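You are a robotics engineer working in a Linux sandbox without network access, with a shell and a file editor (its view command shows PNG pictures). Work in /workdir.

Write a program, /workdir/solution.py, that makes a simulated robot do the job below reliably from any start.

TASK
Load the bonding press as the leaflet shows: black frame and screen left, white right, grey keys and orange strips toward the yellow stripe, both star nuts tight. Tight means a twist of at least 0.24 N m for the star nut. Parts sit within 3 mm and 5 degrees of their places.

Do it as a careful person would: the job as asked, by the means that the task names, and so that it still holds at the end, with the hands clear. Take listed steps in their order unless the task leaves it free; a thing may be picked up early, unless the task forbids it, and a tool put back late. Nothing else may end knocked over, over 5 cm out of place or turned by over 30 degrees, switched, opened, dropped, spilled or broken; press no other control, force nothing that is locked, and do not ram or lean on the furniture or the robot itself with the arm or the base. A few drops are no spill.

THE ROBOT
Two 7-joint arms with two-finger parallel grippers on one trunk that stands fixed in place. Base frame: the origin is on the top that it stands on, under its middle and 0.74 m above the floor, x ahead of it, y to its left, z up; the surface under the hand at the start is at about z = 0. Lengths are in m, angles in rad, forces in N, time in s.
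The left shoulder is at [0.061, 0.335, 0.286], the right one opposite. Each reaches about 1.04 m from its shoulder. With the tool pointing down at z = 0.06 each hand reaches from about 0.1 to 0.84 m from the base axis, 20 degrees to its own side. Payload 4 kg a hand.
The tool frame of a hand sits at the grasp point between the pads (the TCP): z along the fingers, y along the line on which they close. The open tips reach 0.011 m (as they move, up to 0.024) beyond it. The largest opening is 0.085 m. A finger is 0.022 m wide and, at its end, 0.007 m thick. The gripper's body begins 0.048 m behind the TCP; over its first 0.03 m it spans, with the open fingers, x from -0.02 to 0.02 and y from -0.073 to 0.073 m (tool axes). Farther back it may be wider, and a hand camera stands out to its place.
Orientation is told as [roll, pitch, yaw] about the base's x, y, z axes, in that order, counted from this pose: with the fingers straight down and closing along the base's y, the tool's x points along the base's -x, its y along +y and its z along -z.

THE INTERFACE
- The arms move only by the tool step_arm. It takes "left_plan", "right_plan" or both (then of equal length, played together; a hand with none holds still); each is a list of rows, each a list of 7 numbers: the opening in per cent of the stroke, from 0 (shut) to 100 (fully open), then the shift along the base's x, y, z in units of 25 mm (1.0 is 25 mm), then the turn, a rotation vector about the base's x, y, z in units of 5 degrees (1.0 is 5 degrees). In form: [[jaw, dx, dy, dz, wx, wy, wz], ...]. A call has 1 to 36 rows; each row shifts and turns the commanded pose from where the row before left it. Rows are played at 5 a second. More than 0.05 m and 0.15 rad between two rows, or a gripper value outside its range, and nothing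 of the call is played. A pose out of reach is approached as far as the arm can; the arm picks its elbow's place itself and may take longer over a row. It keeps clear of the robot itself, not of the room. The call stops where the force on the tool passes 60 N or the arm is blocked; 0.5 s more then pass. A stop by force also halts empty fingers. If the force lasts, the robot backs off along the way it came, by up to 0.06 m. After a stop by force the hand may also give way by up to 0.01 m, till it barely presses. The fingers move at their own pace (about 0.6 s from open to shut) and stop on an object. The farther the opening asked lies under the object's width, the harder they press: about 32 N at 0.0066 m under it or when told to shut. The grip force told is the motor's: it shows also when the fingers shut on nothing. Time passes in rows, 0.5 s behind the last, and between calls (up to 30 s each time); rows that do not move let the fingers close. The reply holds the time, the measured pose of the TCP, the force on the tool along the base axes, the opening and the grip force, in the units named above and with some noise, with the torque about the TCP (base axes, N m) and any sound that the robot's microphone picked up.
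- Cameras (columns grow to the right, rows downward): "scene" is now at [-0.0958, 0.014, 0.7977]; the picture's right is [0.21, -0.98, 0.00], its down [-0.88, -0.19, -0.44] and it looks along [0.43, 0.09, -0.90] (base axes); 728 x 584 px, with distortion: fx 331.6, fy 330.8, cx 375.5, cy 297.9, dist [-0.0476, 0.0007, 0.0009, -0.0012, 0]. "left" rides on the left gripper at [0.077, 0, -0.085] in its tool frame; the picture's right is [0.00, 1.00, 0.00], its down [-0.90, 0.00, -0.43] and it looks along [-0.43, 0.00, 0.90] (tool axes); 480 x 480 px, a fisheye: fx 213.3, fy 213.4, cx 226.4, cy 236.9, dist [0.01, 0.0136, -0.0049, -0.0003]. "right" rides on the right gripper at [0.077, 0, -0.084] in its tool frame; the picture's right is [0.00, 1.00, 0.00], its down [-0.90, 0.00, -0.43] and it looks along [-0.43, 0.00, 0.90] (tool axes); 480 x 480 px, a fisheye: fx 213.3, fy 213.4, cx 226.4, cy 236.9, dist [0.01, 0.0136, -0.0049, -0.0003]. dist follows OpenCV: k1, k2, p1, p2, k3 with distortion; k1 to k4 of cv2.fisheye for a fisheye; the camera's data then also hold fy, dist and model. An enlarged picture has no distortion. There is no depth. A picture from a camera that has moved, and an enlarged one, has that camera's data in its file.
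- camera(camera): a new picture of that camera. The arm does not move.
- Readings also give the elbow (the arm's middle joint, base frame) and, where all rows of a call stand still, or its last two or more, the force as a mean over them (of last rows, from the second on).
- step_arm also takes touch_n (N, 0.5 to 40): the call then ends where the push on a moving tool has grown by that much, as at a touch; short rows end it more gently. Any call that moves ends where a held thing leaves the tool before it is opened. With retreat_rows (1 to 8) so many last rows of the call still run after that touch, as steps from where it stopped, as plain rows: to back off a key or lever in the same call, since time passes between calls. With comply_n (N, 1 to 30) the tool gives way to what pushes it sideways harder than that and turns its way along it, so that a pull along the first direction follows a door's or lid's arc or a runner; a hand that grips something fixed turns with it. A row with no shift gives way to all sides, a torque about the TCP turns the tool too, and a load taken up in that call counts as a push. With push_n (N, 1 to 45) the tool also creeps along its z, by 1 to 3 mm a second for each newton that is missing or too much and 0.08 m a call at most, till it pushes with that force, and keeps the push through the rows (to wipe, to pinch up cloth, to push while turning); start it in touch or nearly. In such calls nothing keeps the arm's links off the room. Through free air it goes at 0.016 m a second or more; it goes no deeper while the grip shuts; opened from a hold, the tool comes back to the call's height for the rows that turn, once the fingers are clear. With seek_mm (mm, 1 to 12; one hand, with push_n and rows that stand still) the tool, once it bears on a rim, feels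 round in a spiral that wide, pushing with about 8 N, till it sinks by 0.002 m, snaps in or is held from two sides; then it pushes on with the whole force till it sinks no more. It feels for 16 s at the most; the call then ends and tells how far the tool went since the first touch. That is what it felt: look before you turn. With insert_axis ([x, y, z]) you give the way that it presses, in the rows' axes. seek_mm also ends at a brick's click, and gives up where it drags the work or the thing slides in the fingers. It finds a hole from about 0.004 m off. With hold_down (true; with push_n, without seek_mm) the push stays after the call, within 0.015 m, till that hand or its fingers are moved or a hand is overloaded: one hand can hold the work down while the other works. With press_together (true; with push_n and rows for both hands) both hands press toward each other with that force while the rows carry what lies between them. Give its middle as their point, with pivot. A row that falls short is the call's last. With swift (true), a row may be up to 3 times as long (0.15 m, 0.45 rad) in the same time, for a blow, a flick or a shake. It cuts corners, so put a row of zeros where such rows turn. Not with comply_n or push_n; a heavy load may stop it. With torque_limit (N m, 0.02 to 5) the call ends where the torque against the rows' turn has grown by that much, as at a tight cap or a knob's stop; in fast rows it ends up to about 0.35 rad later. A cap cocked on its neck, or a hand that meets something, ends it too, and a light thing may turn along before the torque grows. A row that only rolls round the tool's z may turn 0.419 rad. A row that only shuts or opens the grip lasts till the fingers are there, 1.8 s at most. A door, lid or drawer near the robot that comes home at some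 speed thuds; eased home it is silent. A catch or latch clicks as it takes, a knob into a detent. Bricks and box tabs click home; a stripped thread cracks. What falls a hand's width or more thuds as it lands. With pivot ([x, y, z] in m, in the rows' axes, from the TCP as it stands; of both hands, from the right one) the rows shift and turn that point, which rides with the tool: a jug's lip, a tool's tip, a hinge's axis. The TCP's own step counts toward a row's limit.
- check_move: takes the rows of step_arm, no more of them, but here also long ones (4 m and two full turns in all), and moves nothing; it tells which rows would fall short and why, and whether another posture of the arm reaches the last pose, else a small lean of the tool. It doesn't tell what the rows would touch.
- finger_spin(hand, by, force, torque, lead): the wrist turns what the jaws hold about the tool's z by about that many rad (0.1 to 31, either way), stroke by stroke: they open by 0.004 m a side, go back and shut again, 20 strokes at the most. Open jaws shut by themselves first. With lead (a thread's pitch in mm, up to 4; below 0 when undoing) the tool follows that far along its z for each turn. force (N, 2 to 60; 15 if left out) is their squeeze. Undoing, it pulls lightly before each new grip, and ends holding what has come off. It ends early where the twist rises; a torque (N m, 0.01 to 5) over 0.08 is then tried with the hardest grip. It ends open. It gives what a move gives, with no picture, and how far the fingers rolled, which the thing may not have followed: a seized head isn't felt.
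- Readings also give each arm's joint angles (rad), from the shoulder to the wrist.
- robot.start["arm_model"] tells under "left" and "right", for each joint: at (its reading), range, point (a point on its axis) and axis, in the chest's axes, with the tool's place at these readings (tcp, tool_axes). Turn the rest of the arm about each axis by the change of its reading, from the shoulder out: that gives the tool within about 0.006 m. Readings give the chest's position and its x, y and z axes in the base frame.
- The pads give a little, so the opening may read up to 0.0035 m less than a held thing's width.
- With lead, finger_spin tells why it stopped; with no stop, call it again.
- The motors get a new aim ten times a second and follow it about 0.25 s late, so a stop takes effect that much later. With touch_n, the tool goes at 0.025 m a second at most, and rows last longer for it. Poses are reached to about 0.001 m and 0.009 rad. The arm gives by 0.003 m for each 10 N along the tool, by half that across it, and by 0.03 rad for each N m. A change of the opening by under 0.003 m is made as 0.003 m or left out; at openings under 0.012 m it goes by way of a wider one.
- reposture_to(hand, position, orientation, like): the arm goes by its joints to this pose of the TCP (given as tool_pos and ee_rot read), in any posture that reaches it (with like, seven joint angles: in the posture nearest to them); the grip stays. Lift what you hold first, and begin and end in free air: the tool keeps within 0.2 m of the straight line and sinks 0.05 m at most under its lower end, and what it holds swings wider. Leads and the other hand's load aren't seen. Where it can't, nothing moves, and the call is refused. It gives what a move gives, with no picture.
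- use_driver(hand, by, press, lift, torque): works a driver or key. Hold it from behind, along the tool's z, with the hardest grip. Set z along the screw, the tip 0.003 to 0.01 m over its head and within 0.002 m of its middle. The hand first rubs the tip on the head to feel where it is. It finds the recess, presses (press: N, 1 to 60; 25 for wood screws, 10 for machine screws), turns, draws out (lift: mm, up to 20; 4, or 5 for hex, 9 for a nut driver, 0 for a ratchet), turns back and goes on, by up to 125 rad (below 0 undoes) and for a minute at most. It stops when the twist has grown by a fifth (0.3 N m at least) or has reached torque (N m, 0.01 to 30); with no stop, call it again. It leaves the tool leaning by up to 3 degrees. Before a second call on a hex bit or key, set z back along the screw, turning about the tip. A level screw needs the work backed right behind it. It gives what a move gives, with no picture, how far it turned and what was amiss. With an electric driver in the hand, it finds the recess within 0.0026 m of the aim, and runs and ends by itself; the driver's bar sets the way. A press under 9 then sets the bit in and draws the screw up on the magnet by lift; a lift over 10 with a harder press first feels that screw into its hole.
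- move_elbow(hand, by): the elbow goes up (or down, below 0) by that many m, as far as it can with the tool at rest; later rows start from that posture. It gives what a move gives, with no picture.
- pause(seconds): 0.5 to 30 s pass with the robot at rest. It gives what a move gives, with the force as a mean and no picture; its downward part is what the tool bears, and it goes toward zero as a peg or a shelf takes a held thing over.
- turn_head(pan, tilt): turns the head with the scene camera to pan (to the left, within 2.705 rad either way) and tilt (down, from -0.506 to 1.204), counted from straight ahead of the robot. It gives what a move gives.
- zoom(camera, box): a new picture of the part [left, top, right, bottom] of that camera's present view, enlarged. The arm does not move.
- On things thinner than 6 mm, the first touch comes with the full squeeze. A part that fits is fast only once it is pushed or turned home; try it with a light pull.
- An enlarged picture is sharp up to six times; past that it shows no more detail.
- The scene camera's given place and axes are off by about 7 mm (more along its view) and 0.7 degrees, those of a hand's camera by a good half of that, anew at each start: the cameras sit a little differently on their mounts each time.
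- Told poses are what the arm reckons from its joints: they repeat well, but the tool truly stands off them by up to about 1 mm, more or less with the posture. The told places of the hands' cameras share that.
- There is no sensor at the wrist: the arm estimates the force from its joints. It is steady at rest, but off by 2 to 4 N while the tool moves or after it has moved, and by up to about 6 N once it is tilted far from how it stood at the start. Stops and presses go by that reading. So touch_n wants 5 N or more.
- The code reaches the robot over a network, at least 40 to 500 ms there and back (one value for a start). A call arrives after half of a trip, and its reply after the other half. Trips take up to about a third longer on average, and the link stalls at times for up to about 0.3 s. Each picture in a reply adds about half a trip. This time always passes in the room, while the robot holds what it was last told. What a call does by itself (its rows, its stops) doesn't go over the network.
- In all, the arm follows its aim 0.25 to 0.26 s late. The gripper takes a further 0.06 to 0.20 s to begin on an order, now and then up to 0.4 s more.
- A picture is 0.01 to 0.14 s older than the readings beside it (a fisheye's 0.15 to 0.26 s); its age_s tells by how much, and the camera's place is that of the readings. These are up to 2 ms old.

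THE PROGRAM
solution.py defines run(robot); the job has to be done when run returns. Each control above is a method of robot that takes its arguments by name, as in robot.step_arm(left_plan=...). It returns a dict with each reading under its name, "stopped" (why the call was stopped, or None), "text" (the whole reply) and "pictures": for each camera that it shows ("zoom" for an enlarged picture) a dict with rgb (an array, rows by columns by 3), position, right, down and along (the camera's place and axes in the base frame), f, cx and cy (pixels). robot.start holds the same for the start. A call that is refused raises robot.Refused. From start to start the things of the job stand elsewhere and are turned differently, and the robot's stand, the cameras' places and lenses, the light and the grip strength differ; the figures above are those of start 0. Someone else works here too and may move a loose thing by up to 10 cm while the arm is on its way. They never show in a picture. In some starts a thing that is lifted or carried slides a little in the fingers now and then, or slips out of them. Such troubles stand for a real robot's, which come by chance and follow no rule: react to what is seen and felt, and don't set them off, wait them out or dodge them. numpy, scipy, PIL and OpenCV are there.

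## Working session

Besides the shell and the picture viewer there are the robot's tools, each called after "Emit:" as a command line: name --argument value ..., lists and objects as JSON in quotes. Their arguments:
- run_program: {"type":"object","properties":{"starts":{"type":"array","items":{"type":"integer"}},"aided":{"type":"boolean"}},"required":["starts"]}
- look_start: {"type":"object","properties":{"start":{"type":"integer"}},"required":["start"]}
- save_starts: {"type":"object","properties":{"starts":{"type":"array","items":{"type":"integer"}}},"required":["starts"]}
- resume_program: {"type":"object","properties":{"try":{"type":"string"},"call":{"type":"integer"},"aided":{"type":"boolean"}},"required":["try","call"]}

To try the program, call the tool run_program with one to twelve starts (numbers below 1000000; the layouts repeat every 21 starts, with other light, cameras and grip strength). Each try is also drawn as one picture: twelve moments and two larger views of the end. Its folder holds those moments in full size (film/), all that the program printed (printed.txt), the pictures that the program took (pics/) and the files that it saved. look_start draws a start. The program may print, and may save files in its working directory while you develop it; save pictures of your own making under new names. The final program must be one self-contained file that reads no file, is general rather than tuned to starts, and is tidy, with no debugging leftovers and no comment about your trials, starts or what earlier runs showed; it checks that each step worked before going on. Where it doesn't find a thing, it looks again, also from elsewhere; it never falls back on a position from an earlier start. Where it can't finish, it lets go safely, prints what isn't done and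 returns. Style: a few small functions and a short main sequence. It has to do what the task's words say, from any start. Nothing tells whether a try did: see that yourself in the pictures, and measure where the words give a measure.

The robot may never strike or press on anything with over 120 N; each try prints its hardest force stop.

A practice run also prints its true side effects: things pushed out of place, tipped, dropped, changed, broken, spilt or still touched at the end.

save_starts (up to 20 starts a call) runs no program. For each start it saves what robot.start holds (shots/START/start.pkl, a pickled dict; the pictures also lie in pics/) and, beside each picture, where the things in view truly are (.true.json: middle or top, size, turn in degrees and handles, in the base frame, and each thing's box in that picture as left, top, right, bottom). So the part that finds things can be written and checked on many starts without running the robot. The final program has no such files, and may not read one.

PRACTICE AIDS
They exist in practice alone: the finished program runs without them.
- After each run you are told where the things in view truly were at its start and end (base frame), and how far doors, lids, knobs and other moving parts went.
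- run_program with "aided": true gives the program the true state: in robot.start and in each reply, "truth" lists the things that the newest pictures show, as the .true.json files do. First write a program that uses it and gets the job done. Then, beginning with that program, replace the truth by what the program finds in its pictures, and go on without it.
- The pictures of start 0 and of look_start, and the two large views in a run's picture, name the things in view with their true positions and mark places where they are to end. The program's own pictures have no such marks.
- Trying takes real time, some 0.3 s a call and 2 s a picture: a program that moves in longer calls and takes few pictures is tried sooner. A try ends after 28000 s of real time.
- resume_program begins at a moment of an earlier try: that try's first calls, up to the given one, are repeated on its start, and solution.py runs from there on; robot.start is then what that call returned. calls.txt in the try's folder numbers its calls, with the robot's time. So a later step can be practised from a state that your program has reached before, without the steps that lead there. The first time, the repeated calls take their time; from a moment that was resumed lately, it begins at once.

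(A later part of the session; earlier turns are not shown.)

```bash
cd /workdir && cat src/e_job.py
```

```text
# ---------------------------------------------------------------- the bench

BENCH = (20, 520, -780, 780)


class GiveUp(Exception):
    pass


@dataclass(eq=False)
class Part:
    kind: Kind
    T: np.ndarray
    side: int = None            # once it sits in the press: 1 left, -1 right, 0 across
    offset: np.ndarray = None   # and its pose in the press's frame


@dataclass
class Plan:
    cost: float
    arm: Arm
    grip: np.ndarray            # the tool's pose in the part's frame
    place: np.ndarray           # where the part goes, in the press's frame


class Bench:
    """The two arms and what they have seen."""

    def __init__(self, robot):
        self.robot, self.arms = robot, [Arm(robot, "left"), Arm(robot, "right")]
        self.press, self.parts, self.vacant = pose(260), [], []
        self.fixed = [(pose(*arm.shoulder[:2]), (-50, 50, -50, 50, 0, 340)) for arm in self.arms]
        self.fixed.append((pose(), (-60, 55, -55, 55, 0, 800)))

    def loose(self, kind):
        return [part for part in self.parts if part.kind is kind and part.side is None]

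    def seated(self, *kinds):
        return [part for part in self.parts if part.kind in kinds and part.side is not None]

    def solids(self, but=None):
        return solid(PRESS, self.press) + [box for part in self.parts if part is not but for box in solid(part.kind, part.T)]

    def use(self, arm):
        """Parks the other arm, or both."""
        for other in self.arms:
            rest = pose(320, self.press[1, 3] + other.sign * 490, 250, 180) @ DOWN
            if other is not arm and not other.at(rest) and not other.travel(rest, 180):
                raise GiveUp(f"the {other.name} arm can't get out of the way")


# ---------------------------------------------------------------- finding things

def level(T, z=None):
    x, y, height, yaw, _, _ = unpose(T)
    return pose(x, y, height if z is None else z, yaw)


def settle(view, kind, T, rise=1.5):
    """Fits a thing that most likely lies level, but may be tilted."""
    flat = fit([view], kind, level(T), (10, 10, rise, 8, .15, .15))
    tilted = fit([view], kind, T, (10, 10, 5, 8, 6, 6)) if flat[1] < .85 else flat
    return tilted if tilted[1] > flat[1] + .15 else flat


def detect(bench, arm, kind, area=BENCH, heights=None, wide=None, want=2):
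    """Loose things of a kind in the picture of a hand's camera, or of the head's if arm is None.
    Each one that is spotted is confirmed in an enlargement."""
    robot = bench.robot
    wide = wide or (arm.view() if arm else View(robot.camera(camera="scene")["pictures"]["scene"]))
    rise = 3 if arm else 10
    taken = [part.T for part in bench.seated(kind)]
    guesses = [fit([wide], kind, T, (30, 30, rise, 15, .3, .3))
               for z in heights or [kind.store] for T in spot(wide, kind, area, z, 5)]
    found = []
    for T, match in sorted(guesses, key=lambda guess: -guess[1])[:want + len(taken) + 3]:
        if match < .3 or len(found) == want or any(apart(T, other) < 25 for other in taken + found):
            continue
        points = surround(kind, T, 12)
        T, match = settle(arm.view(zoom=points) if arm else View(enlarge(robot, "scene", wide, points)), kind, T, rise)
        if match > .6 and all(apart(T, other) > 25 for other in taken + found):
            found.append(T)
    return found


def find_press(bench):
    for pan in (0, .4, -.4):
        bench.robot.turn_head(pan=pan, tilt=1.1)
        for T in detect(bench, None, PRESS, (150, 420, -400, 400), want=1):
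            return level(T, 0)
    raise GiveUp("the press wasn't found")


def calibrate(bench, arm):
    """Finds the press and the camera's true seat on the hand from three sides."""
    bench.use(arm)
    sights, middle = [], bench.press[:3, 3]
    bearing = np.degrees(np.arctan2(*(middle - arm.shoulder)[1::-1]))
    for swivel in (90, 180, 270, 135, 225):
        if len(sights) == 3 or not arm.travel(pose(*middle[:2], 190, bearing + swivel) @ pose(x=15) @ DOWN):
            continue
        view = arm.view(zoom=surround(PRESS, bench.press, 10))
        near = np.repeat(middle[:2], 2) + [-40, 40, -40, 40]
        T, match = max((fit([view], PRESS, T, FREE) for T in spot(view, PRESS, near, 0, 2)), key=lambda f: f[1])
        if match > .6:
            sights.append((view, arm.T, view.project(apply(T, PRESS.edges[::8, :3]))))
    if len(sights) < 3:
        raise GiveUp(f"the {arm.name} camera doesn't show the press")

    def misses(x):
        points = apply(bench.press @ pose(*x[6:8], 0, x[8]), PRESS.edges[::8, :3])
        for view, tool, _ in sights:
            view.T = tool @ arm.mount @ pose(*x[:6])
        return np.concatenate([(view.project(points) - uv).ravel() for view, _, uv in sights] + [x[:3] / 4, x[3:6] / .4])

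    x = least_squares(misses, np.zeros(9)).x
    arm.mount, bench.press = arm.mount @ pose(*x[:6]), bench.press @ pose(*x[6:8], 0, x[8])


def note(bench, kind, poses):
    """Enters the parts that aren't known yet, and gives them."""
    new = [Part(kind, T) for T in poses if all(apart(part.T, T) > 30 for part in bench.parts if part.kind is kind)]
    bench.parts += new
    return new


def lookouts(bench):
    """Moves the hands to places from which they see the bench; the head looks last."""
    for x, aside, swivel in ((300, 250, 180), (320, 490, 180), (330, 0, 180), (250, 520, 100), (380, 300, 260)):
        for arm in bench.arms:
            bench.use(arm)
            y = bench.press[1, 3] + arm.sign * aside
            bearing = np.degrees(np.arctan2(y - arm.shoulder[1], x - arm.shoulder[0]))
            if arm.travel(pose(x, y, 230, bearing + swivel) @ DOWN):
                yield arm
    bench.use(None)
    yield None


def survey(bench, needed):
    """Looks around until as many things of each kind are known as the list holds."""
    for arm in lookouts(bench):
        wide = arm.view() if arm else None
        for kind in dict.fromkeys(needed):
            if len(bench.loose(kind)) < needed.count(kind):
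                note(bench, kind, detect(bench, arm, kind, wide=wide, want=needed.count(kind)))
        if len(bench.parts) >= len(needed):
            return


def search(bench, kind, arm=None):
    """Looks again for a part that has left its place: around the given hand first, then from elsewhere."""
    def places():
        if arm and arm.travel(raised(arm.aim, 210 - arm.aim[2, 3])):
            yield arm, np.repeat(arm.T[:2, 3], 2) + [-170, 170, -170, 170]
        for other in lookouts(bench):
            yield other, BENCH
    for eye, area in places():
        for part in note(bench, kind, detect(bench, eye, kind, area, (0, 14, 30, 45))):
            return part
    raise GiveUp(f"the {kind.name} wasn't found")


# ---------------------------------------------------------------- choosing a grip

TILTS = range(-45, 46, 5)


def grips(kind, tilts):
    for yaw, tilt in itertools.product(range(0, 360, min(kind.turn, 180)), tilts):
        tips = pose(z=kind.tips + 11 * np.sin(np.radians(abs(tilt))), yaw=yaw, pitch=tilt)
        yield abs(tilt), tips @ pose(z=tip_reach(kind.width)) @ DOWN


def stance_cost(bench, arm, T, opening, solids):
    """What speaks against working at this tool pose; infinite where the arm can't."""
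    room = min(arm.posture(T)[1], arm.posture(raised(T, TRAVEL - T[2, 3]))[1])
    across = arm.sign * (bench.press[1, 3] - T[1, 3])
    if room < 0 or across > 290:
        return np.inf
    hand = hand_solid(T, opening)
    body, things = gap(hand, bench.fixed), gap(hand, solids)
    if body < 12:
        return np.inf
    points = np.vstack([apply(T, corners(box)) for _, box in hand])
    far_back = np.max(points[:, 0] - .5 * points[:, 2]) - 450
    return (12 * (1 - room) + max(across, 0) / 40 + max(40 - body, 0) / 2
            + 3 * max(1.5 - things, 0) + max(far_back, 0) / 2)


def choose(bench, part, place, tilts, failed=()):
    """The best arm and grip with which to take the part to the place."""
    kind, solids, plans = part.kind, bench.solids(but=part), [Plan(np.inf, None, None, place)]
    for arm, (tilt, grip) in itertools.product(bench.arms, grips(kind, tilts)):
        cost = tilt * (.8 if kind.store else .4) + stance_cost(bench, arm, part.T @ grip, kind.width + 10, solids)
        cost += 8 * sum(plan.arm is arm and np.allclose(plan.grip[:3, 1], grip[:3, 1]) for plan in failed)
        for turn in range(0, 360, kind.turn) if cost < np.inf else ():
            end = bench.press @ place @ pose(yaw=turn) @ grip
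            swing = abs(arm.posture(end)[0][6] - arm.posture(part.T @ grip)[0][6])
            plans.append(Plan(cost + swing + stance_cost(bench, arm, end, kind.width + 6, solids),
                              arm, grip, place @ pose(yaw=turn)))
    return min(plans, key=lambda plan: plan.cost)


def route(bench, part, place, failed):
    """The next leg of a part's way: to its place, or to a vacant spot where it can be gripped anew."""
    kind, tilts = part.kind, [0] if part.kind is NUT else TILTS
    best = choose(bench, part, place, tilts, failed)
    least = best.cost
    for T in bench.vacant if least > 40 else ():
        if apart(T, part.T) > 30 and gap(solid(kind, T), bench.solids(but=part)) > 25:
            leg = choose(bench, part, inv(bench.press) @ T, TILTS, failed)
            total = 20 + leg.cost + choose(bench, Part(kind, T), place, tilts).cost
            if total < least:
                best, least = leg, total
    if least == np.inf:
        raise GiveUp(f"no arm reaches the {kind.name}")
    return best


# ---------------------------------------------------------------- taking and setting down

def first_good(fitter, T, shifts):
    """Fits from the expected pose and, while that doesn't match, from the shifted ones."""
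    best = fitter(T)
    for shift in shifts:
        if best[1] > .65:
            break
        other = fitter(T @ pose(*shift))
        best = other if other[1] > best[1] + .08 else best
    return best


def look_at(bench, arm, part):
    """Measures a part where it should be. Gives the picture, or None if the part isn't there."""
    kind = part.kind
    walls = [box for mould in bench.seated(MOULD) for box in solid(MOULD, mould.T)[1:]]
    view = arm.view(walls, None if kind is BAR else surround(kind, part.T, 20))
    shifts = [(x, y, 0, yaw) for x, y, yaw in itertools.product((0, 7, -7), (0, 7, -7), (0, 8, -8))][1:]
    T, match = first_good(lambda T: settle(view, kind, T), part.T, shifts)
    if match < .5:
        return None
    part.T = T
    return view


def pick(bench, part, plan):
    """Takes the part. Gives "held", "moved" or "gone" if it wasn't where expected, or "missed"."""
    arm, kind, expected = plan.arm, part.kind, part.T
    bench.use(arm)
    arm.opening = min(kind.width + 24, STROKE)
    if not arm.travel(raised(part.T @ plan.grip, 75)):
        return "missed"
    for clear in (kind.hull[:, 2].max() - kind.tips + 8, 0):
        if abs(part.T[2, 3]) < 5 and lean(part.T) < 1:
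            part.T = level(part.T, 0)
        if not look_at(bench, arm, part):
            return "gone"
        if apart(part.T, expected) > 12:
            return "moved"
        goal = part.T @ plan.grip
        if clear:
            arm.opening = kind.width + 10
            if not arm.line(raised(goal, clear), 4, touch_n=12):
                return "missed"
    arm.line(raised(goal, arm.aim[2, 3] - goal[2, 3] - 2))
    for push in (9, 14):
        if arm.T[2, 3] - goal[2, 3] > .7:
            arm.line(goal, 1.5, touch_n=push)
    if arm.T[2, 3] - goal[2, 3] > 2.5:
        return "missed"
    arm.jaws(kind.width - kind.pinch)
    if not arm.holds(kind):
        arm.jaws(kind.width + 10)
        return "missed"
    return "held"


def in_hand(arm, kind, held):
    """Measures how the part lies in the fingers. Gives its pose in the tool's frame, and the pictures."""
    T = arm.T @ held
    outline = surround(kind, T, 20)
    if kind is BAR:
        outline = apply(T @ pose(np.sign(held[0, 0]) * 110), corners((-40, 40, -30, 30, 0, 12)))
    views = [arm.view(zoom=outline), arm.view()]
    shifts = [(x, 0, z, 0, pitch) for x, z, pitch in itertools.product((0, 6, -6), (0, -4), (0, 6, -6, 14, -14))][1:]
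    leeway = (8, .7, 1.5, 4 if kind is NUT else .7, 4, .7)
    T, match = first_good(lambda T: fit(views if kind is BAR else views[:1], kind, T, leeway), T, shifts)
    return inv(arm.T) @ T if match > .45 else held, views


def sight(bench, arm, views):
    """The press as this arm sees it from where it is now."""
    for view in views:
        view.solids = bench.solids()[len(PRESS.boxes):] + hand_solid(arm.T, arm.width)
    model = PRESS_WITH_MOULDS if len(bench.seated(MOULD)) == 2 else PRESS
    T, match = fit(views, model, bench.press, (1.5, 1.5, .5, .4, .05, .05), 2.5)
    return T if match > .25 else bench.press


def set_in(bench, arm, part, place):
    """Carries the held part over a place in the press's frame and lowers it until it bears.
    Tells whether it went down as far as it should."""
    kind, held = part.kind, inv(arm.T) @ part.T
    down = arm.travel(raised(bench.press @ place @ inv(held), kind.entry + 22), 100 + arm.T[2, 3] - part.T[2, 3])
    for nudge in ((0, 0), (0, 0), (1, 0), (-1, 0), (0, 1), (0, -1)) if down else ():
        for clear in (5, 2):
            if not arm.holds(kind):
                return False
            held, views = in_hand(arm, kind, held)
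            part.T = arm.T @ held
            goal = sight(bench, arm, views) @ place @ pose(*nudge) @ inv(held)
            arm.line(raised(goal, kind.entry + clear), 5)
        arm.line(raised(goal, -2), 1, touch_n=9)
        short = arm.T[2, 3] - goal[2, 3]
        print(kind.name, "stops", round(short, 1), "mm over its seat")
        down = short < (kind.entry - 4 if kind is NUT and place[2, 3] > PLATE else 3)
        if down:
            break
        arm.line(raised(goal, kind.entry + 8), 5)
    part.T = arm.T @ held
    return down


def let_go(arm, kind):
    arm.jaws(kind.width + 8)
    arm.line(raised(arm.aim, 25), 5)
    arm.opening = min(kind.width + 24, STROKE)
    arm.line(raised(arm.aim, 35))


def carry(bench, part, plan):
    """Sets a held part down as planned, or else back where it was. Tells whether it went as planned."""
    arm, origin = plan.arm, inv(bench.press) @ part.T
    done = set_in(bench, arm, part, plan.place)
    if not done and arm.holds(part.kind) and not set_in(bench, arm, part, origin) and arm.holds(part.kind):
        arm.line(raised(arm.aim, -part.T[2, 3]), 2, touch_n=9)
    return done


# ---------------------------------------------------------------- the steps

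PITCH, TWIST = 1.25, .45                # of the studs' thread in mm; in N m, to which the nuts are tightened
FRAMES, SCREENS = (BLACK_FRAME, WHITE_FRAME), (BLACK_SCREEN, WHITE_SCREEN)
STEPS = [(MOULD, 1), (MOULD, -1), (BLACK_FRAME, 1), (WHITE_FRAME, -1), (BLACK_SCREEN, 1), (WHITE_SCREEN, -1),
         (PAD, 1), (PAD, -1), (BLOCK, 1), (BLOCK, -1), (BAR, 0), (NUT, 1), (NUT, -1)]


def seat_of(bench, kind, side):
    """A part's place in the press's frame. A screen follows its frame."""
    if kind in SCREENS:
        return next(level(frame.offset, kind.seat) for frame in bench.seated(*FRAMES) if frame.side == side)
    return pose(0, side * (POST if kind is NUT else NEST), kind.seat, 90 * (kind is BAR))


def spin(arm):
    """Turns the nut between the fingers down. Tells whether the twist was reached."""
    for _ in range(6):
        arm.take(arm.robot.finger_spin(hand=arm.name, by=31, force=15, torque=TWIST, lead=PITCH))
        if arm.reply["stopped"]:
            return "torque asked" in arm.reply["stopped"]
    return False


def inspect(bench, arm, part, place):
    """Looks at a part that was let go. Gives "seated", "astray" or "gone"."""
    view = look_at(bench, arm, part)
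    if not view:
        return "gone"
    turn = unpose(inv(bench.press @ place) @ part.T)[3]
    part.T = part.T @ pose(yaw=wrap(turn, part.kind.turn) - turn)
    part.offset = inv(sight(bench, arm, [view, arm.view()])) @ part.T
    off = unpose(inv(place) @ part.offset)
    print(part.kind.name, "lies", off.round(2))
    return "seated" if norm(off[:2]) < 2.2 and abs(off[2]) < 2.5 and (part.kind is NUT or norm(off[3:]) < 3) else "astray"


def install(bench, kind, side):
    """Brings one part to its place on the left (1) or right (-1) side of the press."""
    place = seat_of(bench, kind, side)
    part = max(bench.loose(kind) or [search(bench, kind)], key=lambda part: side * part.T[1, 3])
    failed = []
    for _ in range(10):
        plan, origin = route(bench, part, place, failed), part.T
        arm = plan.arm
        outcome = pick(bench, part, plan)
        if outcome == "held":
            done = carry(bench, part, plan)
            threaded = done and kind is NUT and apart(plan.place, place) < 1
            if threaded and not spin(arm):
                let_go(arm, kind)
                raise GiveUp("a nut doesn't get tight")
            if threaded:
                part.T = level(part.T, kind.seat) @ pose(yaw=unpose(inv(part.T) @ arm.T @ inv(plan.grip))[3])
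            let_go(arm, kind)
            outcome = inspect(bench, arm, part, place)
            if threaded and outcome != "seated":
                raise GiveUp("a nut doesn't sit on the bar")
        if outcome == "seated":
            part.side, part.T = side, bench.press @ place
            if abs(origin[2, 3]) < 5 and kind is not NUT:
                bench.vacant += [level(origin, 0) @ pose(x) for x in ((0, -80, 80) if kind is BAR else (0,))]
            return
        if outcome == "gone":
            bench.parts.remove(part)
            part = search(bench, kind, arm)
        elif outcome == "missed":
            failed.append(plan)
    raise GiveUp(f"the {kind.name} can't be brought to its place")


def prepare(bench):
    for arm in bench.arms:
        arm.line(pose(min(arm.T[0, 3], 400), arm.T[1, 3], 340) @ DOWN)
        arm.reposture(pose(320, arm.sign * 420, 300, 180) @ DOWN)
    bench.press = find_press(bench)
    for arm in bench.arms:
        calibrate(bench, arm)
    survey(bench, [kind for kind, _ in STEPS])


def run(robot):
    bench = Bench(robot)
    prepare(bench)
    for kind, side in STEPS:
        install(bench, kind, side)
    bench.use(None)
```

```bash
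cd /workdir && cat dev.py build.sh show.sh x_tight.py tplan.py lg.py; cat view/truth.txt | head -60
```

```text
# ---- development logging (not part of the final program)
import pickle as _pk, time as _tm, traceback as _tb, sys as _sys
np.set_printoptions(precision=2, suppress=True, linewidth=200)
_L = {"pics": [], "fits": []}
_now = [0.0, 0]
class _Proxy:
    def __init__(s, r): s._r = r; s.start = r.start; s.Refused = r.Refused
    def __getattr__(s, n):
        f = getattr(s._r, n)
        def call(**kw):
            try: r = f(**kw)
            except s._r.Refused as e:
                print("   REFUSED", n, e); raise
            _now[1] += 1
            _now[0] = r.get("time_s", _now[0])
            if n == "finger_spin":
                h = kw["hand"]; print("   SPIN", _now, r.get("fingers rolled"), r.get("strokes"), r[h + "_tool_pos"], r[h + "_joint angles"], r[h + "_torque"], r["stopped"])
            elif r.get("stopped") and "as much as was asked" not in r["stopped"]: print("   STOP", _now, n, r["stopped"][:230])
            elif r.get("stopped"):
                h = "left" if "left_plan" in kw else "right"; print("      touch", _now, kw.get("touch_n"), r["stopped"][:18], "of", len(kw[h + "_plan"]), "z", r[h + "_tool_pos"][2], r[h + "_wrist_force"], _sys._getframe(3).f_code.co_name)
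            _last[0] = r
            for k in r:
                if "sound" in k or "heard" in k: print("   SOUND", _now, n, k, r[k])
                
            return r
        return call
_KEYS = set(); _last = [None]
_fit0 = fit
def fit(views, kind, start, leeway=FLAT, reach=5):
    T, q = _fit0(views, kind, start, leeway, reach)
    for v in views:
        if not hasattr(v, "idx"):
            v.idx = len(_L["pics"])
            _L["pics"].append(dict(lens={**v.lens, "rgb": cv2.imencode(".jpg", v.lens["rgb"], [1, 96, cv2.IMWRITE_JPEG_SAMPLING_FACTOR, cv2.IMWRITE_JPEG_SAMPLING_FACTOR_444])[1]}, T=v.T, solids=v.solids, call=_now[1]))
    f = _sys._getframe(1); who = []
    while f and len(who) < 4: who.append(f.f_code.co_name); f = f.f_back
    _L["fits"].append(dict(v=[v.idx for v in views], kind=kind.name, start=start, leeway=leeway, reach=reach, T=T, q=q, who=who, call=_now[1]))
    return T, q
def _show(x):
    if isinstance(x, np.ndarray) and x.shape == (4, 4): return str(unpose(x))
    if isinstance(x, Plan): return f"<{x.arm.name} cost {x.cost:.0f} grip {unpose(x.grip @ DOWN)} to {unpose(x.place)[:4]}>"
    if isinstance(x, Part): return f"<{x.kind.name} {unpose(x.T)}>"
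    if isinstance(x, (Kind, Arm)): return x.name
    if isinstance(x, (list, tuple)): return "[" + ", ".join(map(_show, x)) + "]"
    if isinstance(x, View): return "view"
    return str(x)
def _trace(name, args=(), q=False):
    f = globals().get(name)
    if f is None: return
    def g(*a, **k):
        n = len(_L["fits"])
        r = f(*a, **k)
        qs = " q=%.2f/%d #%d" % (max(x["q"] for x in _L["fits"][n:]), len(_L["fits"]) - n, _L["fits"][-1]["v"][0]) if q and len(_L["fits"]) > n else ""
        if not (name == "detect" and not r): print(f" [{_now[1]}] {name}", *[_show(a[i]) for i in args], "->", _show(r) + qs)
        return r
    globals()[name] = g
for _n, _a, _q in [("detect", (1, 2), 1), ("route", (1,), 0), ("look_at", (2,), 1), ("pick", (), 0), ("in_hand", (), 1), ("sight", (), 1), ("set_in", (), 0), ("search", (1,), 0), ("inspect", (), 0)]: _trace(_n, _a, _q)
_cal0 = calibrate
def calibrate(bench, arm):
    m = arm.mount; _cal0(bench, arm); print("calibrated", arm.name, unpose(inv(m) @ arm.mount), unpose(bench.press), [round(float(f["q"]), 2) for f in _L["fits"][-6:]])
_jaws0 = Arm.jaws
def _jaws(s, o):
    _jaws0(s, o); print(f"      jaws {o:.0f}: width {s.width:.1f} squeeze {s.squeeze:.1f} z {s.T[2,3]:.1f} F", s.reply[s.name + "_wrist_force"])
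Arm.jaws = _jaws
_L["states"] = {}
_inst0 = install
def install(bench, kind, side):
    _L["states"][_now[1]] = dict(step=STEPS.index((kind, side)), press=bench.press, mounts=[a.mount for a in bench.arms], aims=[a.aim for a in bench.arms], openings=[a.opening for a in bench.arms],
        parts=[{**vars(p), "kind": p.kind.name} for p in bench.parts], start={k: bench.robot.start[k] for k in ("arm_model", "pictures")},
        extra={k: v for k, v in vars(bench).items() if k not in ("robot", "arms", "press", "parts", "fixed")})
    print("==", kind.name, side, "at call", _now)
    _inst0(bench, kind, side)
def _restore(robot, run, call):
    import glob
    st = _pk.load(open(glob.glob(f"/workdir/runs/{run}*/log.pkl")[0], "rb"))["states"][call]
    robot.start = {**robot.start, **st["start"]}
    _now[1] = call
    bench = Bench(robot); kinds = {k.name: k for k, _ in STEPS}
    bench.press = st["press"]; bench.parts = [Part(**{**p, "kind": kinds[p["kind"]]}) for p in st["parts"]]
    vars(bench).update(st["extra"])
    for a, m, aim, o in zip(bench.arms, st["mounts"], st["aims"], st["openings"]): a.mount, a.aim, a.opening = m, aim, o
    return bench, st["step"]
_B = []
_prep0 = prepare
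def prepare(bench):
    _B.append(bench); _prep0(bench)
def _after(robot): pass
_run0 = run
def run(robot):
    t = _tm.time(); _KEYS.update(robot.start)
    robot = _Proxy(robot)
    try: _run0(robot); _after(robot)
    except Exception: print("CRASH", _tb.format_exc())
    _pk.dump(_L, open("log.pkl", "wb"))
    print("END", _now, "real %.0f s" % (_tm.time() - t), "cpu %.0f" % _tm.process_time())
    print("\n" * 1500)
#!/bin/bash
cd /workdir
python3 - "$@" <<'P'
import glob,sys
parts=[open(f).read().strip('\n') for f in sorted(glob.glob('src/[a-z]_*.py'))]
s='\n\n\n'.join(parts)+'\n'
open('core.py','w').write(s)
for extra in sys.argv[1:]:
    s+='\n\n'+open(extra).read()
open('solution.py','w').write(s)
P
#!/bin/bash
# show.sh run [pattern]
for d in runs/$1*; do echo "### $d"; grep -v '^$' $d/printed.txt | grep -E "${2:-.}" | cut -c1-${3:-230}; done
def _after(robot):
    bench = _B[0]
    for part in bench.seated(NUT):
        r = robot.camera(camera="scene")
        print([t for t in r.get("truth", []) if "nut" in str(t)][:2] if isinstance(r.get("truth"), list) else str(r.get("truth"))[:1500])
        side, part.side = part.side, None
        plan = choose(bench, part, inv(bench.press) @ part.T, [0]); arm = plan.arm
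        print(pick(bench, part, plan)); arm.jaws(0)
        for way, n in ((1, 8), (-1, 22)):
            for i in range(n):
                arm.play([arm.aim @ pose(yaw=way * 1.5)] * 3)
                print("  twist", way, "yaw %.2f" % np.degrees(arm.reply[arm.name + "_ee_rot"][2]), arm.reply[arm.name + "_torque"], "w %.1f" % arm.width)
                if abs(arm.reply[arm.name + "_torque"][2]) > .7: break
        let_go(arm, NUT); look_at(bench, arm, part); part.side = side
import pickle, json, time
from lg import *
from tv import truth
class R:
    def __init__(s,st): s.start=st
    def camera(s,camera): return s.start
for s in map(int,sys.argv[1:]):
    st=pickle.load(open(f'shots/{s}/start.pkl','rb')); b=Bench(R(st))
    v=View(st['pictures']['scene'])
    T,q=max((fit([v],PRESS,T,(30,30,10,15,.3,.3)) for T in spot(v,PRESS,(150,420,-400,400),0,4)),key=lambda f:f[1])
    b.press=level(T,0); b.parts=[Part(k,T) for k,T in truth(s)]
    out=f'{s} press {unpose(b.press)[[0,1,3]].round()} q {q:.2f} n={len(b.parts)}: '; t0=time.time()
    for kind,side in STEPS:
        if not b.loose(kind): out+=f' ?{kind.name}'; 
        place=pose(0, side * (POST if kind is NUT else NEST), kind.seat, 90 * (kind is BAR))
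        part=max(b.loose(kind) or [Part(kind,b.press@place)], key=lambda part: side * part.T[1, 3]); origin=part.T
        try:
            for leg in range(3):
                p=route(b,part,place,[]); direct=apart(p.place,place)<1
                tilt=unpose(p.grip@DOWN)[4]
                if p.cost>18 or abs(tilt)>15 or not direct: out+=f' | {kind.name}{side} {p.arm.name[0]} c{p.cost:.0f} t{tilt:.0f}'+('' if direct else ' RELAY')
                part.T=b.press@p.place
                if direct: break
        except GiveUp as e: out+=f' | !!! {e} {unpose(part.T)[:4]}'
        part.side=side; part.T=b.press@place
        if abs(origin[2,3])<5 and kind is not NUT: b.vacant += [level(origin, 0) @ pose(x) for x in ((0, -80, 80) if kind is BAR else (0,))]
    print(out, '%.0fs'%(time.time()-t0))
import pickle, sys, cv2, numpy as np
from core import *
import core
np.set_printoptions(precision=2, suppress=True, linewidth=200)
KINDS={k.name:k for k in vars(core).values() if isinstance(k,Kind)}
def load(run):
    import glob
    d=glob.glob(f'runs/{run}*')[0]
    return pickle.load(open(d+'/log.pkl','rb'))
def getview(L,i):
    p=L['pics'][i]
    return View({**p['lens'],'rgb':cv2.imdecode(p['lens']['rgb'],1)},p['T'],p['solids'])
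def overlay(v,items,s=2,gain=1.0):
    im=cv2.resize(np.clip(v.lens['rgb']*gain,0,255).astype(np.uint8),None,fx=s,fy=s,interpolation=cv2.INTER_CUBIC)
    for kind,T in items:
        e=find_edges(v,kind,T,.6)
        if e is None: continue
        pts,ac,off,sc,st=e
        uv=v.project(apply(T,pts))
        for (u,w),o,c,t in zip(uv,off,sc,st):
            ok=abs(o)<max(.8,.3*c) and t>kind.contrast*.7
            cv2.circle(im,(int(round((u+.5)*s-.5)),int(round((w+.5)*s-.5))),1,(0,255,0) if ok else (255,0,255),-1)
    return im
def best(L,i):
    out={}
    for f in L['fits']:
        if i in f['v'] and (f['kind'] not in out or f['q']>out[f['kind']]['q']): out[f['kind']]=f
    return out
def tile(ims,cols,name):
    h=max(i.shape[0] for i in ims); w=max(i.shape[1] for i in ims)
    rows=(len(ims)+cols-1)//cols
    M=np.zeros((rows*h,cols*w,3),np.uint8)
    for k,im in enumerate(ims): M[k//cols*h:k//cols*h+im.shape[0],k%cols*w:k%cols*w+im.shape[1]]=im
    cv2.imwrite('view/'+name+'.png',M[...,::-1])
if __name__=='__main__':
    run,name,cols,s,ov=sys.argv[1:6]; L=load(run); ims=[]
    for i in map(int,sys.argv[6:]):
        v=getview(L,i); b=best(L,i)
        im=overlay(v,[(KINDS[k],f['T']) for k,f in b.items()] if int(ov) else [],float(s))
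        cv2.putText(im,f"#{i} "+" ".join(f"{k} {f['q']:.2f}" for k,f in b.items())[:50],(5,16),0,.5,(255,255,0),1)
        ims.append(im)
    tile(ims,int(cols),name)
0
    alignment mould [0.072, 0.583, 0.014] [0.072, 0.14, 0.027] 100.0 0
    alignment mould [0.236, -0.382, 0.014] [0.072, 0.14, 0.027] -115.0 0
    black front screen [0.39, 0.445, 0.016] [0.055, 0.12, 0.004] 85.0 0
    black phone frame [0.237, 0.364, 0.017] [0.058, 0.123, 0.006] -95.0 0
    bridge bar [0.417, 0.146, 0.006] [0.274, 0.024, 0.012] -85.0 0
    press leaflet [0.573, 0.162, 0.133] [0.42, 0.193, 0.265] -92.0 0
    pressure block [0.385, -0.071, 0.01] [0.057, 0.122, 0.02] -94.0 0
    pressure block [0.393, -0.174, 0.01] [0.057, 0.122, 0.02] -106.0 0
    ribbed screen rest [0.31, 0.405, 0.007] [0.18, 0.26, 0.014] -95.0 0
    sealed ampelvo carton [0.611, 0.46, 0.051] [0.102, 0.191, 0.103] -91.0 0
    silicone pad [0.198, -0.171, 0.017] [0.057, 0.122, 0.005] -102.0 0
    silicone pad [0.218, -0.08, 0.017] [0.057, 0.122, 0.005] -102.0 0
    star nut [0.329, -0.259, 0.01] [0.035, 0.035, 0.019] 152.0 0
    star nut [0.337, 0.56, 0.01] [0.035, 0.035, 0.019] 124.0 0
    white front screen [0.382, 0.352, 0.016] [0.055, 0.12, 0.004] -95.0 0
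    white phone frame [0.244, 0.458, 0.017] [0.058, 0.123, 0.006] 85.0 0
1
    alignment mould [0.201, 0.632, 0.014] [0.072, 0.14, 0.027] -123.0 0
    alignment mould [0.222, -0.328, 0.014] [0.072, 0.14, 0.027] -114.0 0
    black front screen [0.327, 0.489, 0.016] [0.055, 0.12, 0.004] 95.0 0
    black phone frame [0.19, 0.382, 0.017] [0.058, 0.123, 0.006] -85.0 0
    bridge bar [0.363, 0.168, 0.006] [0.274, 0.024, 0.012] -92.0 0
    pressure block [0.355, -0.056, 0.01] [0.057, 0.122, 0.02] -102.0 0
    pressure block [0.373, -0.182, 0.01] [0.057, 0.122, 0.02] -100.0 0
    sealed ampelvo carton [0.611, 0.46, 0.051] [0.102, 0.191, 0.103] -92.0 0
    sealed ampelvo carton [0.615, 0.715, 0.051] [0.102, 0.191, 0.103] -90.0 0
    sealed ampelvo carton [0.619, 0.59, 0.051] [0.102, 0.191, 0.103] -88.0 0
    silicone pad [0.176, -0.038, 0.017] [0.057, 0.122, 0.005] -86.0 0
    silicone pad [0.183, -0.131, 0.017] [0.057, 0.122, 0.005] -86.0 0
    star nut [0.453, 0.5, 0.01] [0.035, 0.035, 0.019] -30.0 0
    star nut [0.48, -0.158, 0.01] [0.035, 0.035, 0.019] -73.0 0
    white front screen [0.336, 0.395, 0.016] [0.055, 0.12, 0.004] -85.0 0
    white phone frame [0.182, 0.475, 0.017] [0.058, 0.123, 0.006] 95.0 0
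2
    alignment mould [0.105, -0.602, 0.014] [0.072, 0.14, 0.027] -124.0 0
    alignment mould [0.229, 0.351, 0.014] [0.072, 0.14, 0.027] -108.0 0
    black front screen [0.321, 0.19, 0.016] [0.055, 0.12, 0.004] 102.0 0
    black phone frame [0.197, 0.068, 0.017] [0.058, 0.123, 0.006] -78.0 0
    bridge bar [0.414, -0.15, 0.006] [0.274, 0.024, 0.012] -84.0 0
    press leaflet [0.589, -0.156, 0.133] [0.42, 0.193, 0.265] -87.0 0
    pressure block [0.372, -0.69, 0.01] [0.057, 0.122, 0.02] -8.0 0
    pressure block [0.392, -0.355, 0.01] [0.057, 0.122, 0.02] -92.0 0
    sealed cragfil carton [0.617, -0.585, 0.052] [0.1, 0.165, 0.103] -93.0 0
    sealed cragfil carton [0.621, -0.455, 0.052] [0.1, 0.165, 0.103] -89.0 0
    silicone pad [0.192, -0.35, 0.017] [0.057, 0.122, 0.005] -81.0 0
    silicone pad [0.207, -0.443, 0.017] [0.057, 0.122, 0.005] -81.0 0
    star nut [0.259, -0.557, 0.01] [0.035, 0.035, 0.019] 41.0 0
    star nut [0.448, 0.264, 0.01] [0.035, 0.035, 0.019] 83.0 0
    white front screen [0.34, 0.098, 0.016] [0.055, 0.12, 0.004] -78.0 0
    white phone frame [0.178, 0.16, 0.017] [0.058, 0.123, 0.006] 102.0 0
3
    alignment mould [0.244, -0.351, 0.014] [0.072, 0.14, 0.027] 60.0 0
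    alignment mould [0.341, 0.68, 0.014] [0.072, 0.14, 0.027] 84.0 0
    black front screen [0.364, 0.476, 0.016] [0.055, 0.12, 0.004] 99.0 0
    black phone frame [0.234, 0.361, 0.017] [0.058, 0.123, 0.006] -81.0 0
    bridge bar [0.403, 0.137, 0.006] [0.274, 0.024, 0.012] -76.0 0
    press leaflet [0.564, 0.153, 0.133] [0.42, 0.193, 0.265] -89.0 0
    pressure block [0.408, -0.293, 0.01] [0.057, 0.122, 0.02] -119.0 0
    pressure block [0.457, -0.145, 0.01] [0.057, 0.122, 0.02] -90.0 0
```

```bash
cd /workdir && ./build.sh dev.py x_tight.py && python3 -c "import solution" && wc -l solution.py
```

```text
1044 solution.py
```

Emit:
run_program --starts '[0]' --aided true

```text
start 0: the program ran to its end; ended at 1384 s after 740 calls; force stops 0; side effects: none; picture: runs/010_start0/film.png
truly, at the start (base frame, m): alignment mould middle [0.072, 0.583, 0.014], turned 100.0 degrees; black phone frame middle [0.237, 0.364, 0.017], turned -95.0 degrees; black front screen middle [0.39, 0.445, 0.016], turned 85.0 degrees; silicone pad middle [0.218, -0.08, 0.017], turned -102.0 degrees; pressure block middle [0.385, -0.071, 0.01], turned -94.0 degrees; alignment mould middle [0.236, -0.382, 0.014], turned -115.0 degrees; white phone frame middle [0.244, 0.458, 0.017], turned 85.0 degrees; white front screen middle [0.382, 0.352, 0.016], turned -95.0 degrees; silicone pad middle [0.198, -0.171, 0.017], turned -102.0 degrees; pressure block middle [0.393, -0.174, 0.01], turned -106.0 degrees; bridge bar middle [0.417, 0.146, 0.006], turned -85.0 degrees; star nut middle [0.337, 0.56, 0.01], turned 124.0 degrees; star nut middle [0.329, -0.259, 0.01], turned 152.0 degrees; press leaflet middle [0.573, 0.162, 0.133], turned -92.0 degrees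; sealed ampelvo carton middle [0.611, 0.46, 0.051], turned -91.0 degrees; ribbed screen rest middle [0.31, 0.405, 0.007], turned -95.0 degrees
truly, at the end (base frame, m): alignment mould middle [0.258, 0.202, 0.03], turned 90.0 degrees; black phone frame middle [0.258, 0.202, 0.027], turned -90.0 degrees; black front screen middle [0.258, 0.202, 0.031], turned -90.0 degrees; silicone pad middle [0.258, 0.202, 0.035], turned -90.0 degrees; pressure block middle [0.259, 0.202, 0.047], turned -90.0 degrees; alignment mould middle [0.258, 0.098, 0.03], turned -90.0 degrees; white phone frame middle [0.258, 0.098, 0.027], turned -90.0 degrees; silicone pad middle [0.259, 0.098, 0.035], turned -90.0 degrees; pressure block middle [0.258, 0.098, 0.048], turned -90.0 degrees; bridge bar middle [0.258, 0.151, 0.064], turned -90.0 degrees; star nut middle [0.258, 0.272, 0.08], turned 97.0 degrees; star nut middle [0.258, 0.028, 0.08], turned -146.0 degrees; ribbed mat rest middle [0.208, -0.125, 0.007], turned -102.0 degrees; ribbed screen rest middle [0.31, 0.405, 0.007], turned -95.0 degrees; press leaflet middle [0.573, 0.162, 0.133], turned -92.0 degrees; sealed ampelvo carton middle [0.619, 0.59, 0.051], turned -88.0 degrees
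.72 [-0.19, -0.19, -0.2] w 34.4
  twist -1 yaw -30.83 [0.02, -0.45, -0.14] w 34.4
  twist -1 yaw -29.56 [-0.14, -0.21, -0.2] w 34.4
  twist -1 yaw -27.90 [0.01, -0.1, -0.19] w 34.4
  twist -1 yaw -26.41 [0.28, -0.11, -0.02] w 34.4
  twist -1 yaw -24.69 [-0.01, 0.21, 0.05] w 34.4
  twist -1 yaw -23.38 [0.31, -0.11, 0.13] w 34.4
  twist -1 yaw -21.49 [0.34, 0.24, 0.08] w 34.4
  twist -1 yaw -20.17 [0.37, -0.1, 0.12] w 34.4
  twist -1 yaw -18.91 [0.36, -0.15, 0.18] w 34.4
  twist -1 yaw -17.30 [0.25, -0.07, 0.09] w 34.4
  twist -1 yaw -15.58 [0.45, -0.07, 0.1] w 34.4
  twist -1 yaw -14.21 [0.45, 0.04, 0.15] w 34.4
  twist -1 yaw -12.89 [0.41, -0.1, 0.0] w 34.4
  twist -1 yaw -11.29 [0.37, -0.21, -0.05] w 34.4
  twist -1 yaw -9.57 [0.28, -0.16, 0.09] w 34.4
  twist -1 yaw -8.19 [0.4, -0.22, 0.13] w 34.4
      jaws 42: width 42.4 squeeze 0.1 z 99.9 F [-0.4, -0.7, 0.3]
 [740] look_at <nut [258.    29.38  69.97   3.93   0.01  -0.02]> -> view q=0.85/3 #181
END [1383.4, 740] real 668 s cpu 32
```

```bash
cd /workdir && ./show.sh 010 'SPIN|STOP|lies|stops|==|twist|nut|calibr|CRASH|SOUND|REFUSED' 200 | head -190; cat runs/010_start0/calls.txt | tail -3; ls runs/010_start0
```

```text
### runs/010_start0
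calibrated left [-0.43  4.46 -6.82  0.08  0.23 -0.  ] [256.72 151.17   0.     0.38   0.     0.  ] [0.92, 0.69, 0.94, 0.66, 0.96, 0.69]
calibrated right [-0.22  0.3  -3.07  0.04  0.1   0.26] [257.15 150.48   0.    -0.03   0.     0.  ] [0.98, 0.72, 0.95, 0.71, 0.93, 0.73]
 [64] detect left nut -> [[335.31 559.48  -1.14  34.77   0.    -0.01]] q=0.99/12 #23
 [76] detect right nut -> [[ 328.76 -260.76   -1.36    2.      0.      0.02]] q=0.94/10 #28
== mould 1 at call [123.1, 92]
mould stops 0.3 mm over its seat
mould lies [ 0.7  -0.21  0.53  0.12 -0.02  0.03]
== mould -1 at call [166.4, 124]
mould stops 6.1 mm over its seat
mould stops -0.3 mm over its seat
mould lies [-0.55 -0.76 -0.52 -0.06  0.03  0.02]
== black frame 1 at call [225.4, 169]
black frame stops 0.9 mm over its seat
black frame lies [-0.62 -0.12 -0.03  0.1  -0.03 -0.01]
== white frame -1 at call [272.1, 202]
white frame stops 0.5 mm over its seat
white frame lies [ 0.24  0.08 -0.36 -0.07  0.02  0.02]
== black screen 1 at call [318.2, 235]
black screen stops -0.1 mm over its seat
black screen lies [-0.01 -0.1   0.03  0.02  0.01 -0.02]
== white screen -1 at call [378.4, 271]
white screen stops 1.2 mm over its seat
white screen lies [-0.85 -0.4  -0.07 -0.04 -0.   -0.01]
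== pad 1 at call [419.6, 303]
pad stops -0.3 mm over its seat
pad lies [ 0.7   0.07 -0.67 -0.28 -0.05  0.02]
== pad -1 at call [471.5, 337]
pad stops 3.8 mm over its seat
pad stops -0.8 mm over its seat
pad lies [ 0.39 -0.4  -0.64  0.08  0.   -0.03]
== block 1 at call [528.3, 381]
block stops 0.1 mm over its seat
block lies [ 0.31  0.1  -0.54 -0.03  0.02 -0.02]
== block -1 at call [568.4, 413]
block stops 0.3 mm over its seat
block lies [-0.48 -0.46 -0.02 -0.39  0.01 -0.04]
== bar 0 at call [614.5, 450]
bar stops 5.3 mm over its seat
bar stops 5.3 mm over its seat
bar stops 27.9 mm over its seat
bar stops 4.9 mm over its seat
bar stops 10.4 mm over its seat
bar stops -1.1 mm over its seat
bar lies [ 1.4  -0.56 -1.22  0.    0.01 -0.01]
== nut 1 at call [737.8, 541]
 [541] route <nut [335.31 559.48  -1.14  34.77   0.    -0.01]> -> <left cost 0 grip [ 0.    0.   30.32 60.   -0.    0.  ] to [161.43  -4.63   0.   -24.68]>
 [547] look_at <nut [335.23 560.35   0.01  34.73   0.01  -0.02]> -> view q=0.99/1 #152
 [550] look_at <nut [335.32 560.74   0.28  34.64   0.02  -0.04]> -> view q=1.00/1 #153
nut stops -0.0 mm over its seat
 [573] look_at <nut [418.15 146.62   0.23 -24.44   0.02  -0.02]> -> view q=0.99/1 #158
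nut lies [ 161.58 -127.08  -70.08  -24.5     0.02   -0.02]
 [575] route <nut [418.15 146.62   0.23 -24.44   0.02  -0.02]> -> <right cost 3 grip [  0.     0.    30.32 120.    -0.     0.  ] to [  0.  122.4  70.    0. ]>
 [582] look_at <nut [416.87 144.56  -0.27 -24.81  -0.02  -0.01]> -> view q=0.98/1 #160
 [585] look_at <nut [416.48 144.74  -0.04 -24.78  -0.02  -0.01]> -> view q=0.99/1 #161
nut stops 8.2 mm over its seat
   SPIN [897.6, 602] 13.265 5 [0.2576, 0.2727, 0.1063] [1.428, 0.967, 0.433, 1.012, -0.382, 1.232, -2.791] [0.32, 0.0, -0.01] None
   SPIN [957.4, 603] 12.566 5 [0.2573, 0.2721, 0.1039] [1.438, 0.962, 0.438, 1.035, -0.377, 1.208, -2.793] [0.19, -0.17, -0.09] None
   SPIN [1025.2, 604] 11.886 6 [0.2571, 0.2723, 0.1022] [1.342, 0.942, 0.206, 1.035, -0.178, 1.166, -1.847] [0.16, 0.11, 0.07] the twist at the wrist rose to the torque asked for
 [609] look_at <nut [256.62 271.43  70.16  34.59  -0.02  -0.  ]> -> view q=0.87/1 #166
nut lies [  0.32  -0.4    0.24 -25.72  -0.03   0.  ]
== nut -1 at call [1032.4, 611]
 [611] route <nut [ 328.76 -260.76   -1.36    2.      0.      0.02]> -> <right cost 3 grip [   0.      0.     30.32 -120.     -0.      0.  ] to [   0.  -122.4   70.    60. ]>
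 [615] look_at <nut [ 329.8  -259.38   -0.4     2.03    0.      0.02]> -> view q=0.94/1 #168
 [618] look_at <nut [ 329.91 -259.44    0.14    2.12    0.      0.03]> -> view q=0.95/1 #169
nut stops 7.9 mm over its seat
   SPIN [1131.7, 635] 17.104 6 [0.2578, 0.028, 0.1062] [1.552, 0.578, 0.716, 1.95, -0.539, 0.805, -2.981] [0.31, -0.16, -0.06] None
   SPIN [1191.4, 636] 12.566 5 [0.2576, 0.0282, 0.105] [1.564, 0.579, 0.709, 1.951, -0.513, 0.791, -3.014] [0.29, 0.07, 0.07] None
   SPIN [1245.2, 637] 8.308 5 [0.2568, 0.0283, 0.1043] [1.236, 0.506, 0.234, 1.946, -0.173, 0.695, -1.66] [0.25, -0.08, 0.2] the twist at the wrist rose to the torque asked for
 [642] look_at <nut [257.05  27.37  70.12 -88.92   0.01   0.02]> -> view q=0.83/2 #174
nut lies [ -0.57  -0.12  -1.11 -28.93  -0.01   0.03]
[{'name': 'star nut', 'centre': [0.258, 0.272, 0.08], 'size': [0.035, 0.035, 0.019], 'yaw': 65.0, 'tilt': 0, 'foot_top_z': [0.07, 0.089]}, {'name': 'star nut', 'centre': [0.258, 0.028, 0.08], 'size': 
 [651] look_at <nut [257.23 273.68  70.11 -25.29   0.01  -0.02]> -> view q=0.88/1 #176
 [654] look_at <nut [257.95 273.48  70.12 -25.28   0.01  -0.01]> -> view q=0.79/2 #177
  twist 1 yaw -26.13 [0.08, -0.21, 0.19] w 35.2
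  twist 1 yaw -27.85 [-0.2, -0.07, 0.02] w 35.2
  twist 1 yaw -29.11 [-0.07, 0.02, 0.31] w 35.2
  twist 1 yaw -30.77 [0.15, -0.09, 0.31] w 34.8
  twist 1 yaw -32.26 [-0.09, -0.01, 0.23] w 34.8
  twist 1 yaw -33.58 [0.24, -0.25, 0.29] w 34.8
  twist 1 yaw -35.52 [-0.17, 0.06, 0.18] w 34.8
  twist 1 yaw -37.07 [-0.34, 0.03, -0.08] w 34.4
  twist -1 yaw -36.21 [0.47, -0.32, -0.08] w 34.4
  twist -1 yaw -34.66 [0.01, -0.08, -0.21] w 34.4
  twist -1 yaw -33.00 [0.66, -0.2, -0.05] w 34.4
  twist -1 yaw -31.91 [0.05, -0.17, -0.09] w 34.4
  twist -1 yaw -30.02 [-0.15, -0.01, -0.07] w 34.4
  twist -1 yaw -28.59 [0.28, -0.24, -0.13] w 34.4
  twist -1 yaw -27.10 [0.01, -0.53, -0.14] w 34.4
  twist -1 yaw -25.73 [0.02, -0.07, -0.11] w 34.4
  twist -1 yaw -23.78 [0.32, -0.21, -0.16] w 34.4
  twist -1 yaw -22.52 [0.29, -0.32, -0.01] w 34.4
  twist -1 yaw -21.08 [0.34, -0.31, -0.12] w 34.4
  twist -1 yaw -19.54 [0.5, -0.5, -0.1] w 34.4
  twist -1 yaw -17.99 [0.42, -0.35, -0.15] w 34.4
  twist -1 yaw -16.62 [0.54, -0.32, 0.03] w 34.4
  twist -1 yaw -14.90 [0.34, -0.15, 0.06] w 34.4
  twist -1 yaw -13.46 [0.54, -0.12, 0.06] w 34.4
  twist -1 yaw -11.69 [0.49, -0.1, 0.05] w 34.4
  twist -1 yaw -10.31 [0.48, -0.19, 0.05] w 34.4
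  twist -1 yaw -8.82 [0.46, -0.16, 0.06] w 34.4
  twist -1 yaw -7.39 [0.37, 0.0, -0.05] w 34.4
  twist -1 yaw -5.67 [-0.01, -0.04, 0.02] w 34.4
  twist -1 yaw -4.30 [-0.02, 0.16, 0.05] w 34.4
 [693] look_at <nut [257.45 273.57  70.17 -52.43  -0.    -0.01]> -> view q=0.83/2 #178
[{'name': 'star nut', 'centre': [0.258, 0.272, 0.08], 'size': [0.035, 0.035, 0.019], 'yaw': 97.0, 'tilt': 0, 'foot_top_z': [0.07, 0.089]}, {'name': 'star nut', 'centre': [0.258, 0.028, 0.08], 'size': 
 [698] look_at <nut [257.84  29.32  69.68 -28.84  -0.    -0.02]> -> view q=0.93/1 #179
 [701] look_at <nut [258.46  29.51  70.27 -28.81   0.01  -0.02]> -> view q=0.82/2 #180
  twist 1 yaw -29.91 [-0.08, 0.15, 0.45] w 35.2
  twist 1 yaw -31.63 [-0.1, 0.24, 0.25] w 35.2
  twist 1 yaw -32.89 [0.01, 0.09, 0.31] w 35.2
  twist 1 yaw -34.78 [-0.05, 0.23, 0.23] w 34.8
  twist 1 yaw -36.10 [-0.02, 0.17, 0.28] w 34.8
  twist 1 yaw -37.41 [0.29, -0.01, 0.26] w 34.8
  twist 1 yaw -39.42 [0.15, -0.04, 0.18] w 34.4
  twist 1 yaw -41.02 [0.07, -0.11, -0.06] w 34.4
  twist -1 yaw -40.22 [0.04, -0.37, -0.22] w 34.4
  twist -1 yaw -38.73 [0.26, -0.51, -0.2] w 34.4
  twist -1 yaw -37.07 [-0.06, -0.13, -0.3] w 34.4
  twist -1 yaw -35.52 [0.57, -0.4, -0.31] w 34.4
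  twist -1 yaw -33.98 [0.57, -0.35, -0.25] w 34.4
  twist -1 yaw -32.72 [-0.19, -0.19, -0.2] w 34.4
  twist -1 yaw -30.83 [0.02, -0.45, -0.14] w 34.4
  twist -1 yaw -29.56 [-0.14, -0.21, -0.2] w 34.4
  twist -1 yaw -27.90 [0.01, -0.1, -0.19] w 34.4
  twist -1 yaw -26.41 [0.28, -0.11, -0.02] w 34.4
  twist -1 yaw -24.69 [-0.01, 0.21, 0.05] w 34.4
  twist -1 yaw -23.38 [0.31, -0.11, 0.13] w 34.4
  twist -1 yaw -21.49 [0.34, 0.24, 0.08] w 34.4
  twist -1 yaw -20.17 [0.37, -0.1, 0.12] w 34.4
  twist -1 yaw -18.91 [0.36, -0.15, 0.18] w 34.4
  twist -1 yaw -17.30 [0.25, -0.07, 0.09] w 34.4
  twist -1 yaw -15.58 [0.45, -0.07, 0.1] w 34.4
  twist -1 yaw -14.21 [0.45, 0.04, 0.15] w 34.4
  twist -1 yaw -12.89 [0.41, -0.1, 0.0] w 34.4
  twist -1 yaw -11.29 [0.37, -0.21, -0.05] w 34.4
  twist -1 yaw -9.57 [0.28, -0.16, 0.09] w 34.4
  twist -1 yaw -8.19 [0.4, -0.22, 0.13] w 34.4
 [740] look_at <nut [258.    29.38  69.97   3.93   0.01  -0.02]> -> view q=0.85/3 #181
738 1382.2 s step_arm
739 1383.4 s pause
740 1383.5 s zoom
calls.txt
film
film.png
log.pkl
pics
printed.txt
solution.py
```

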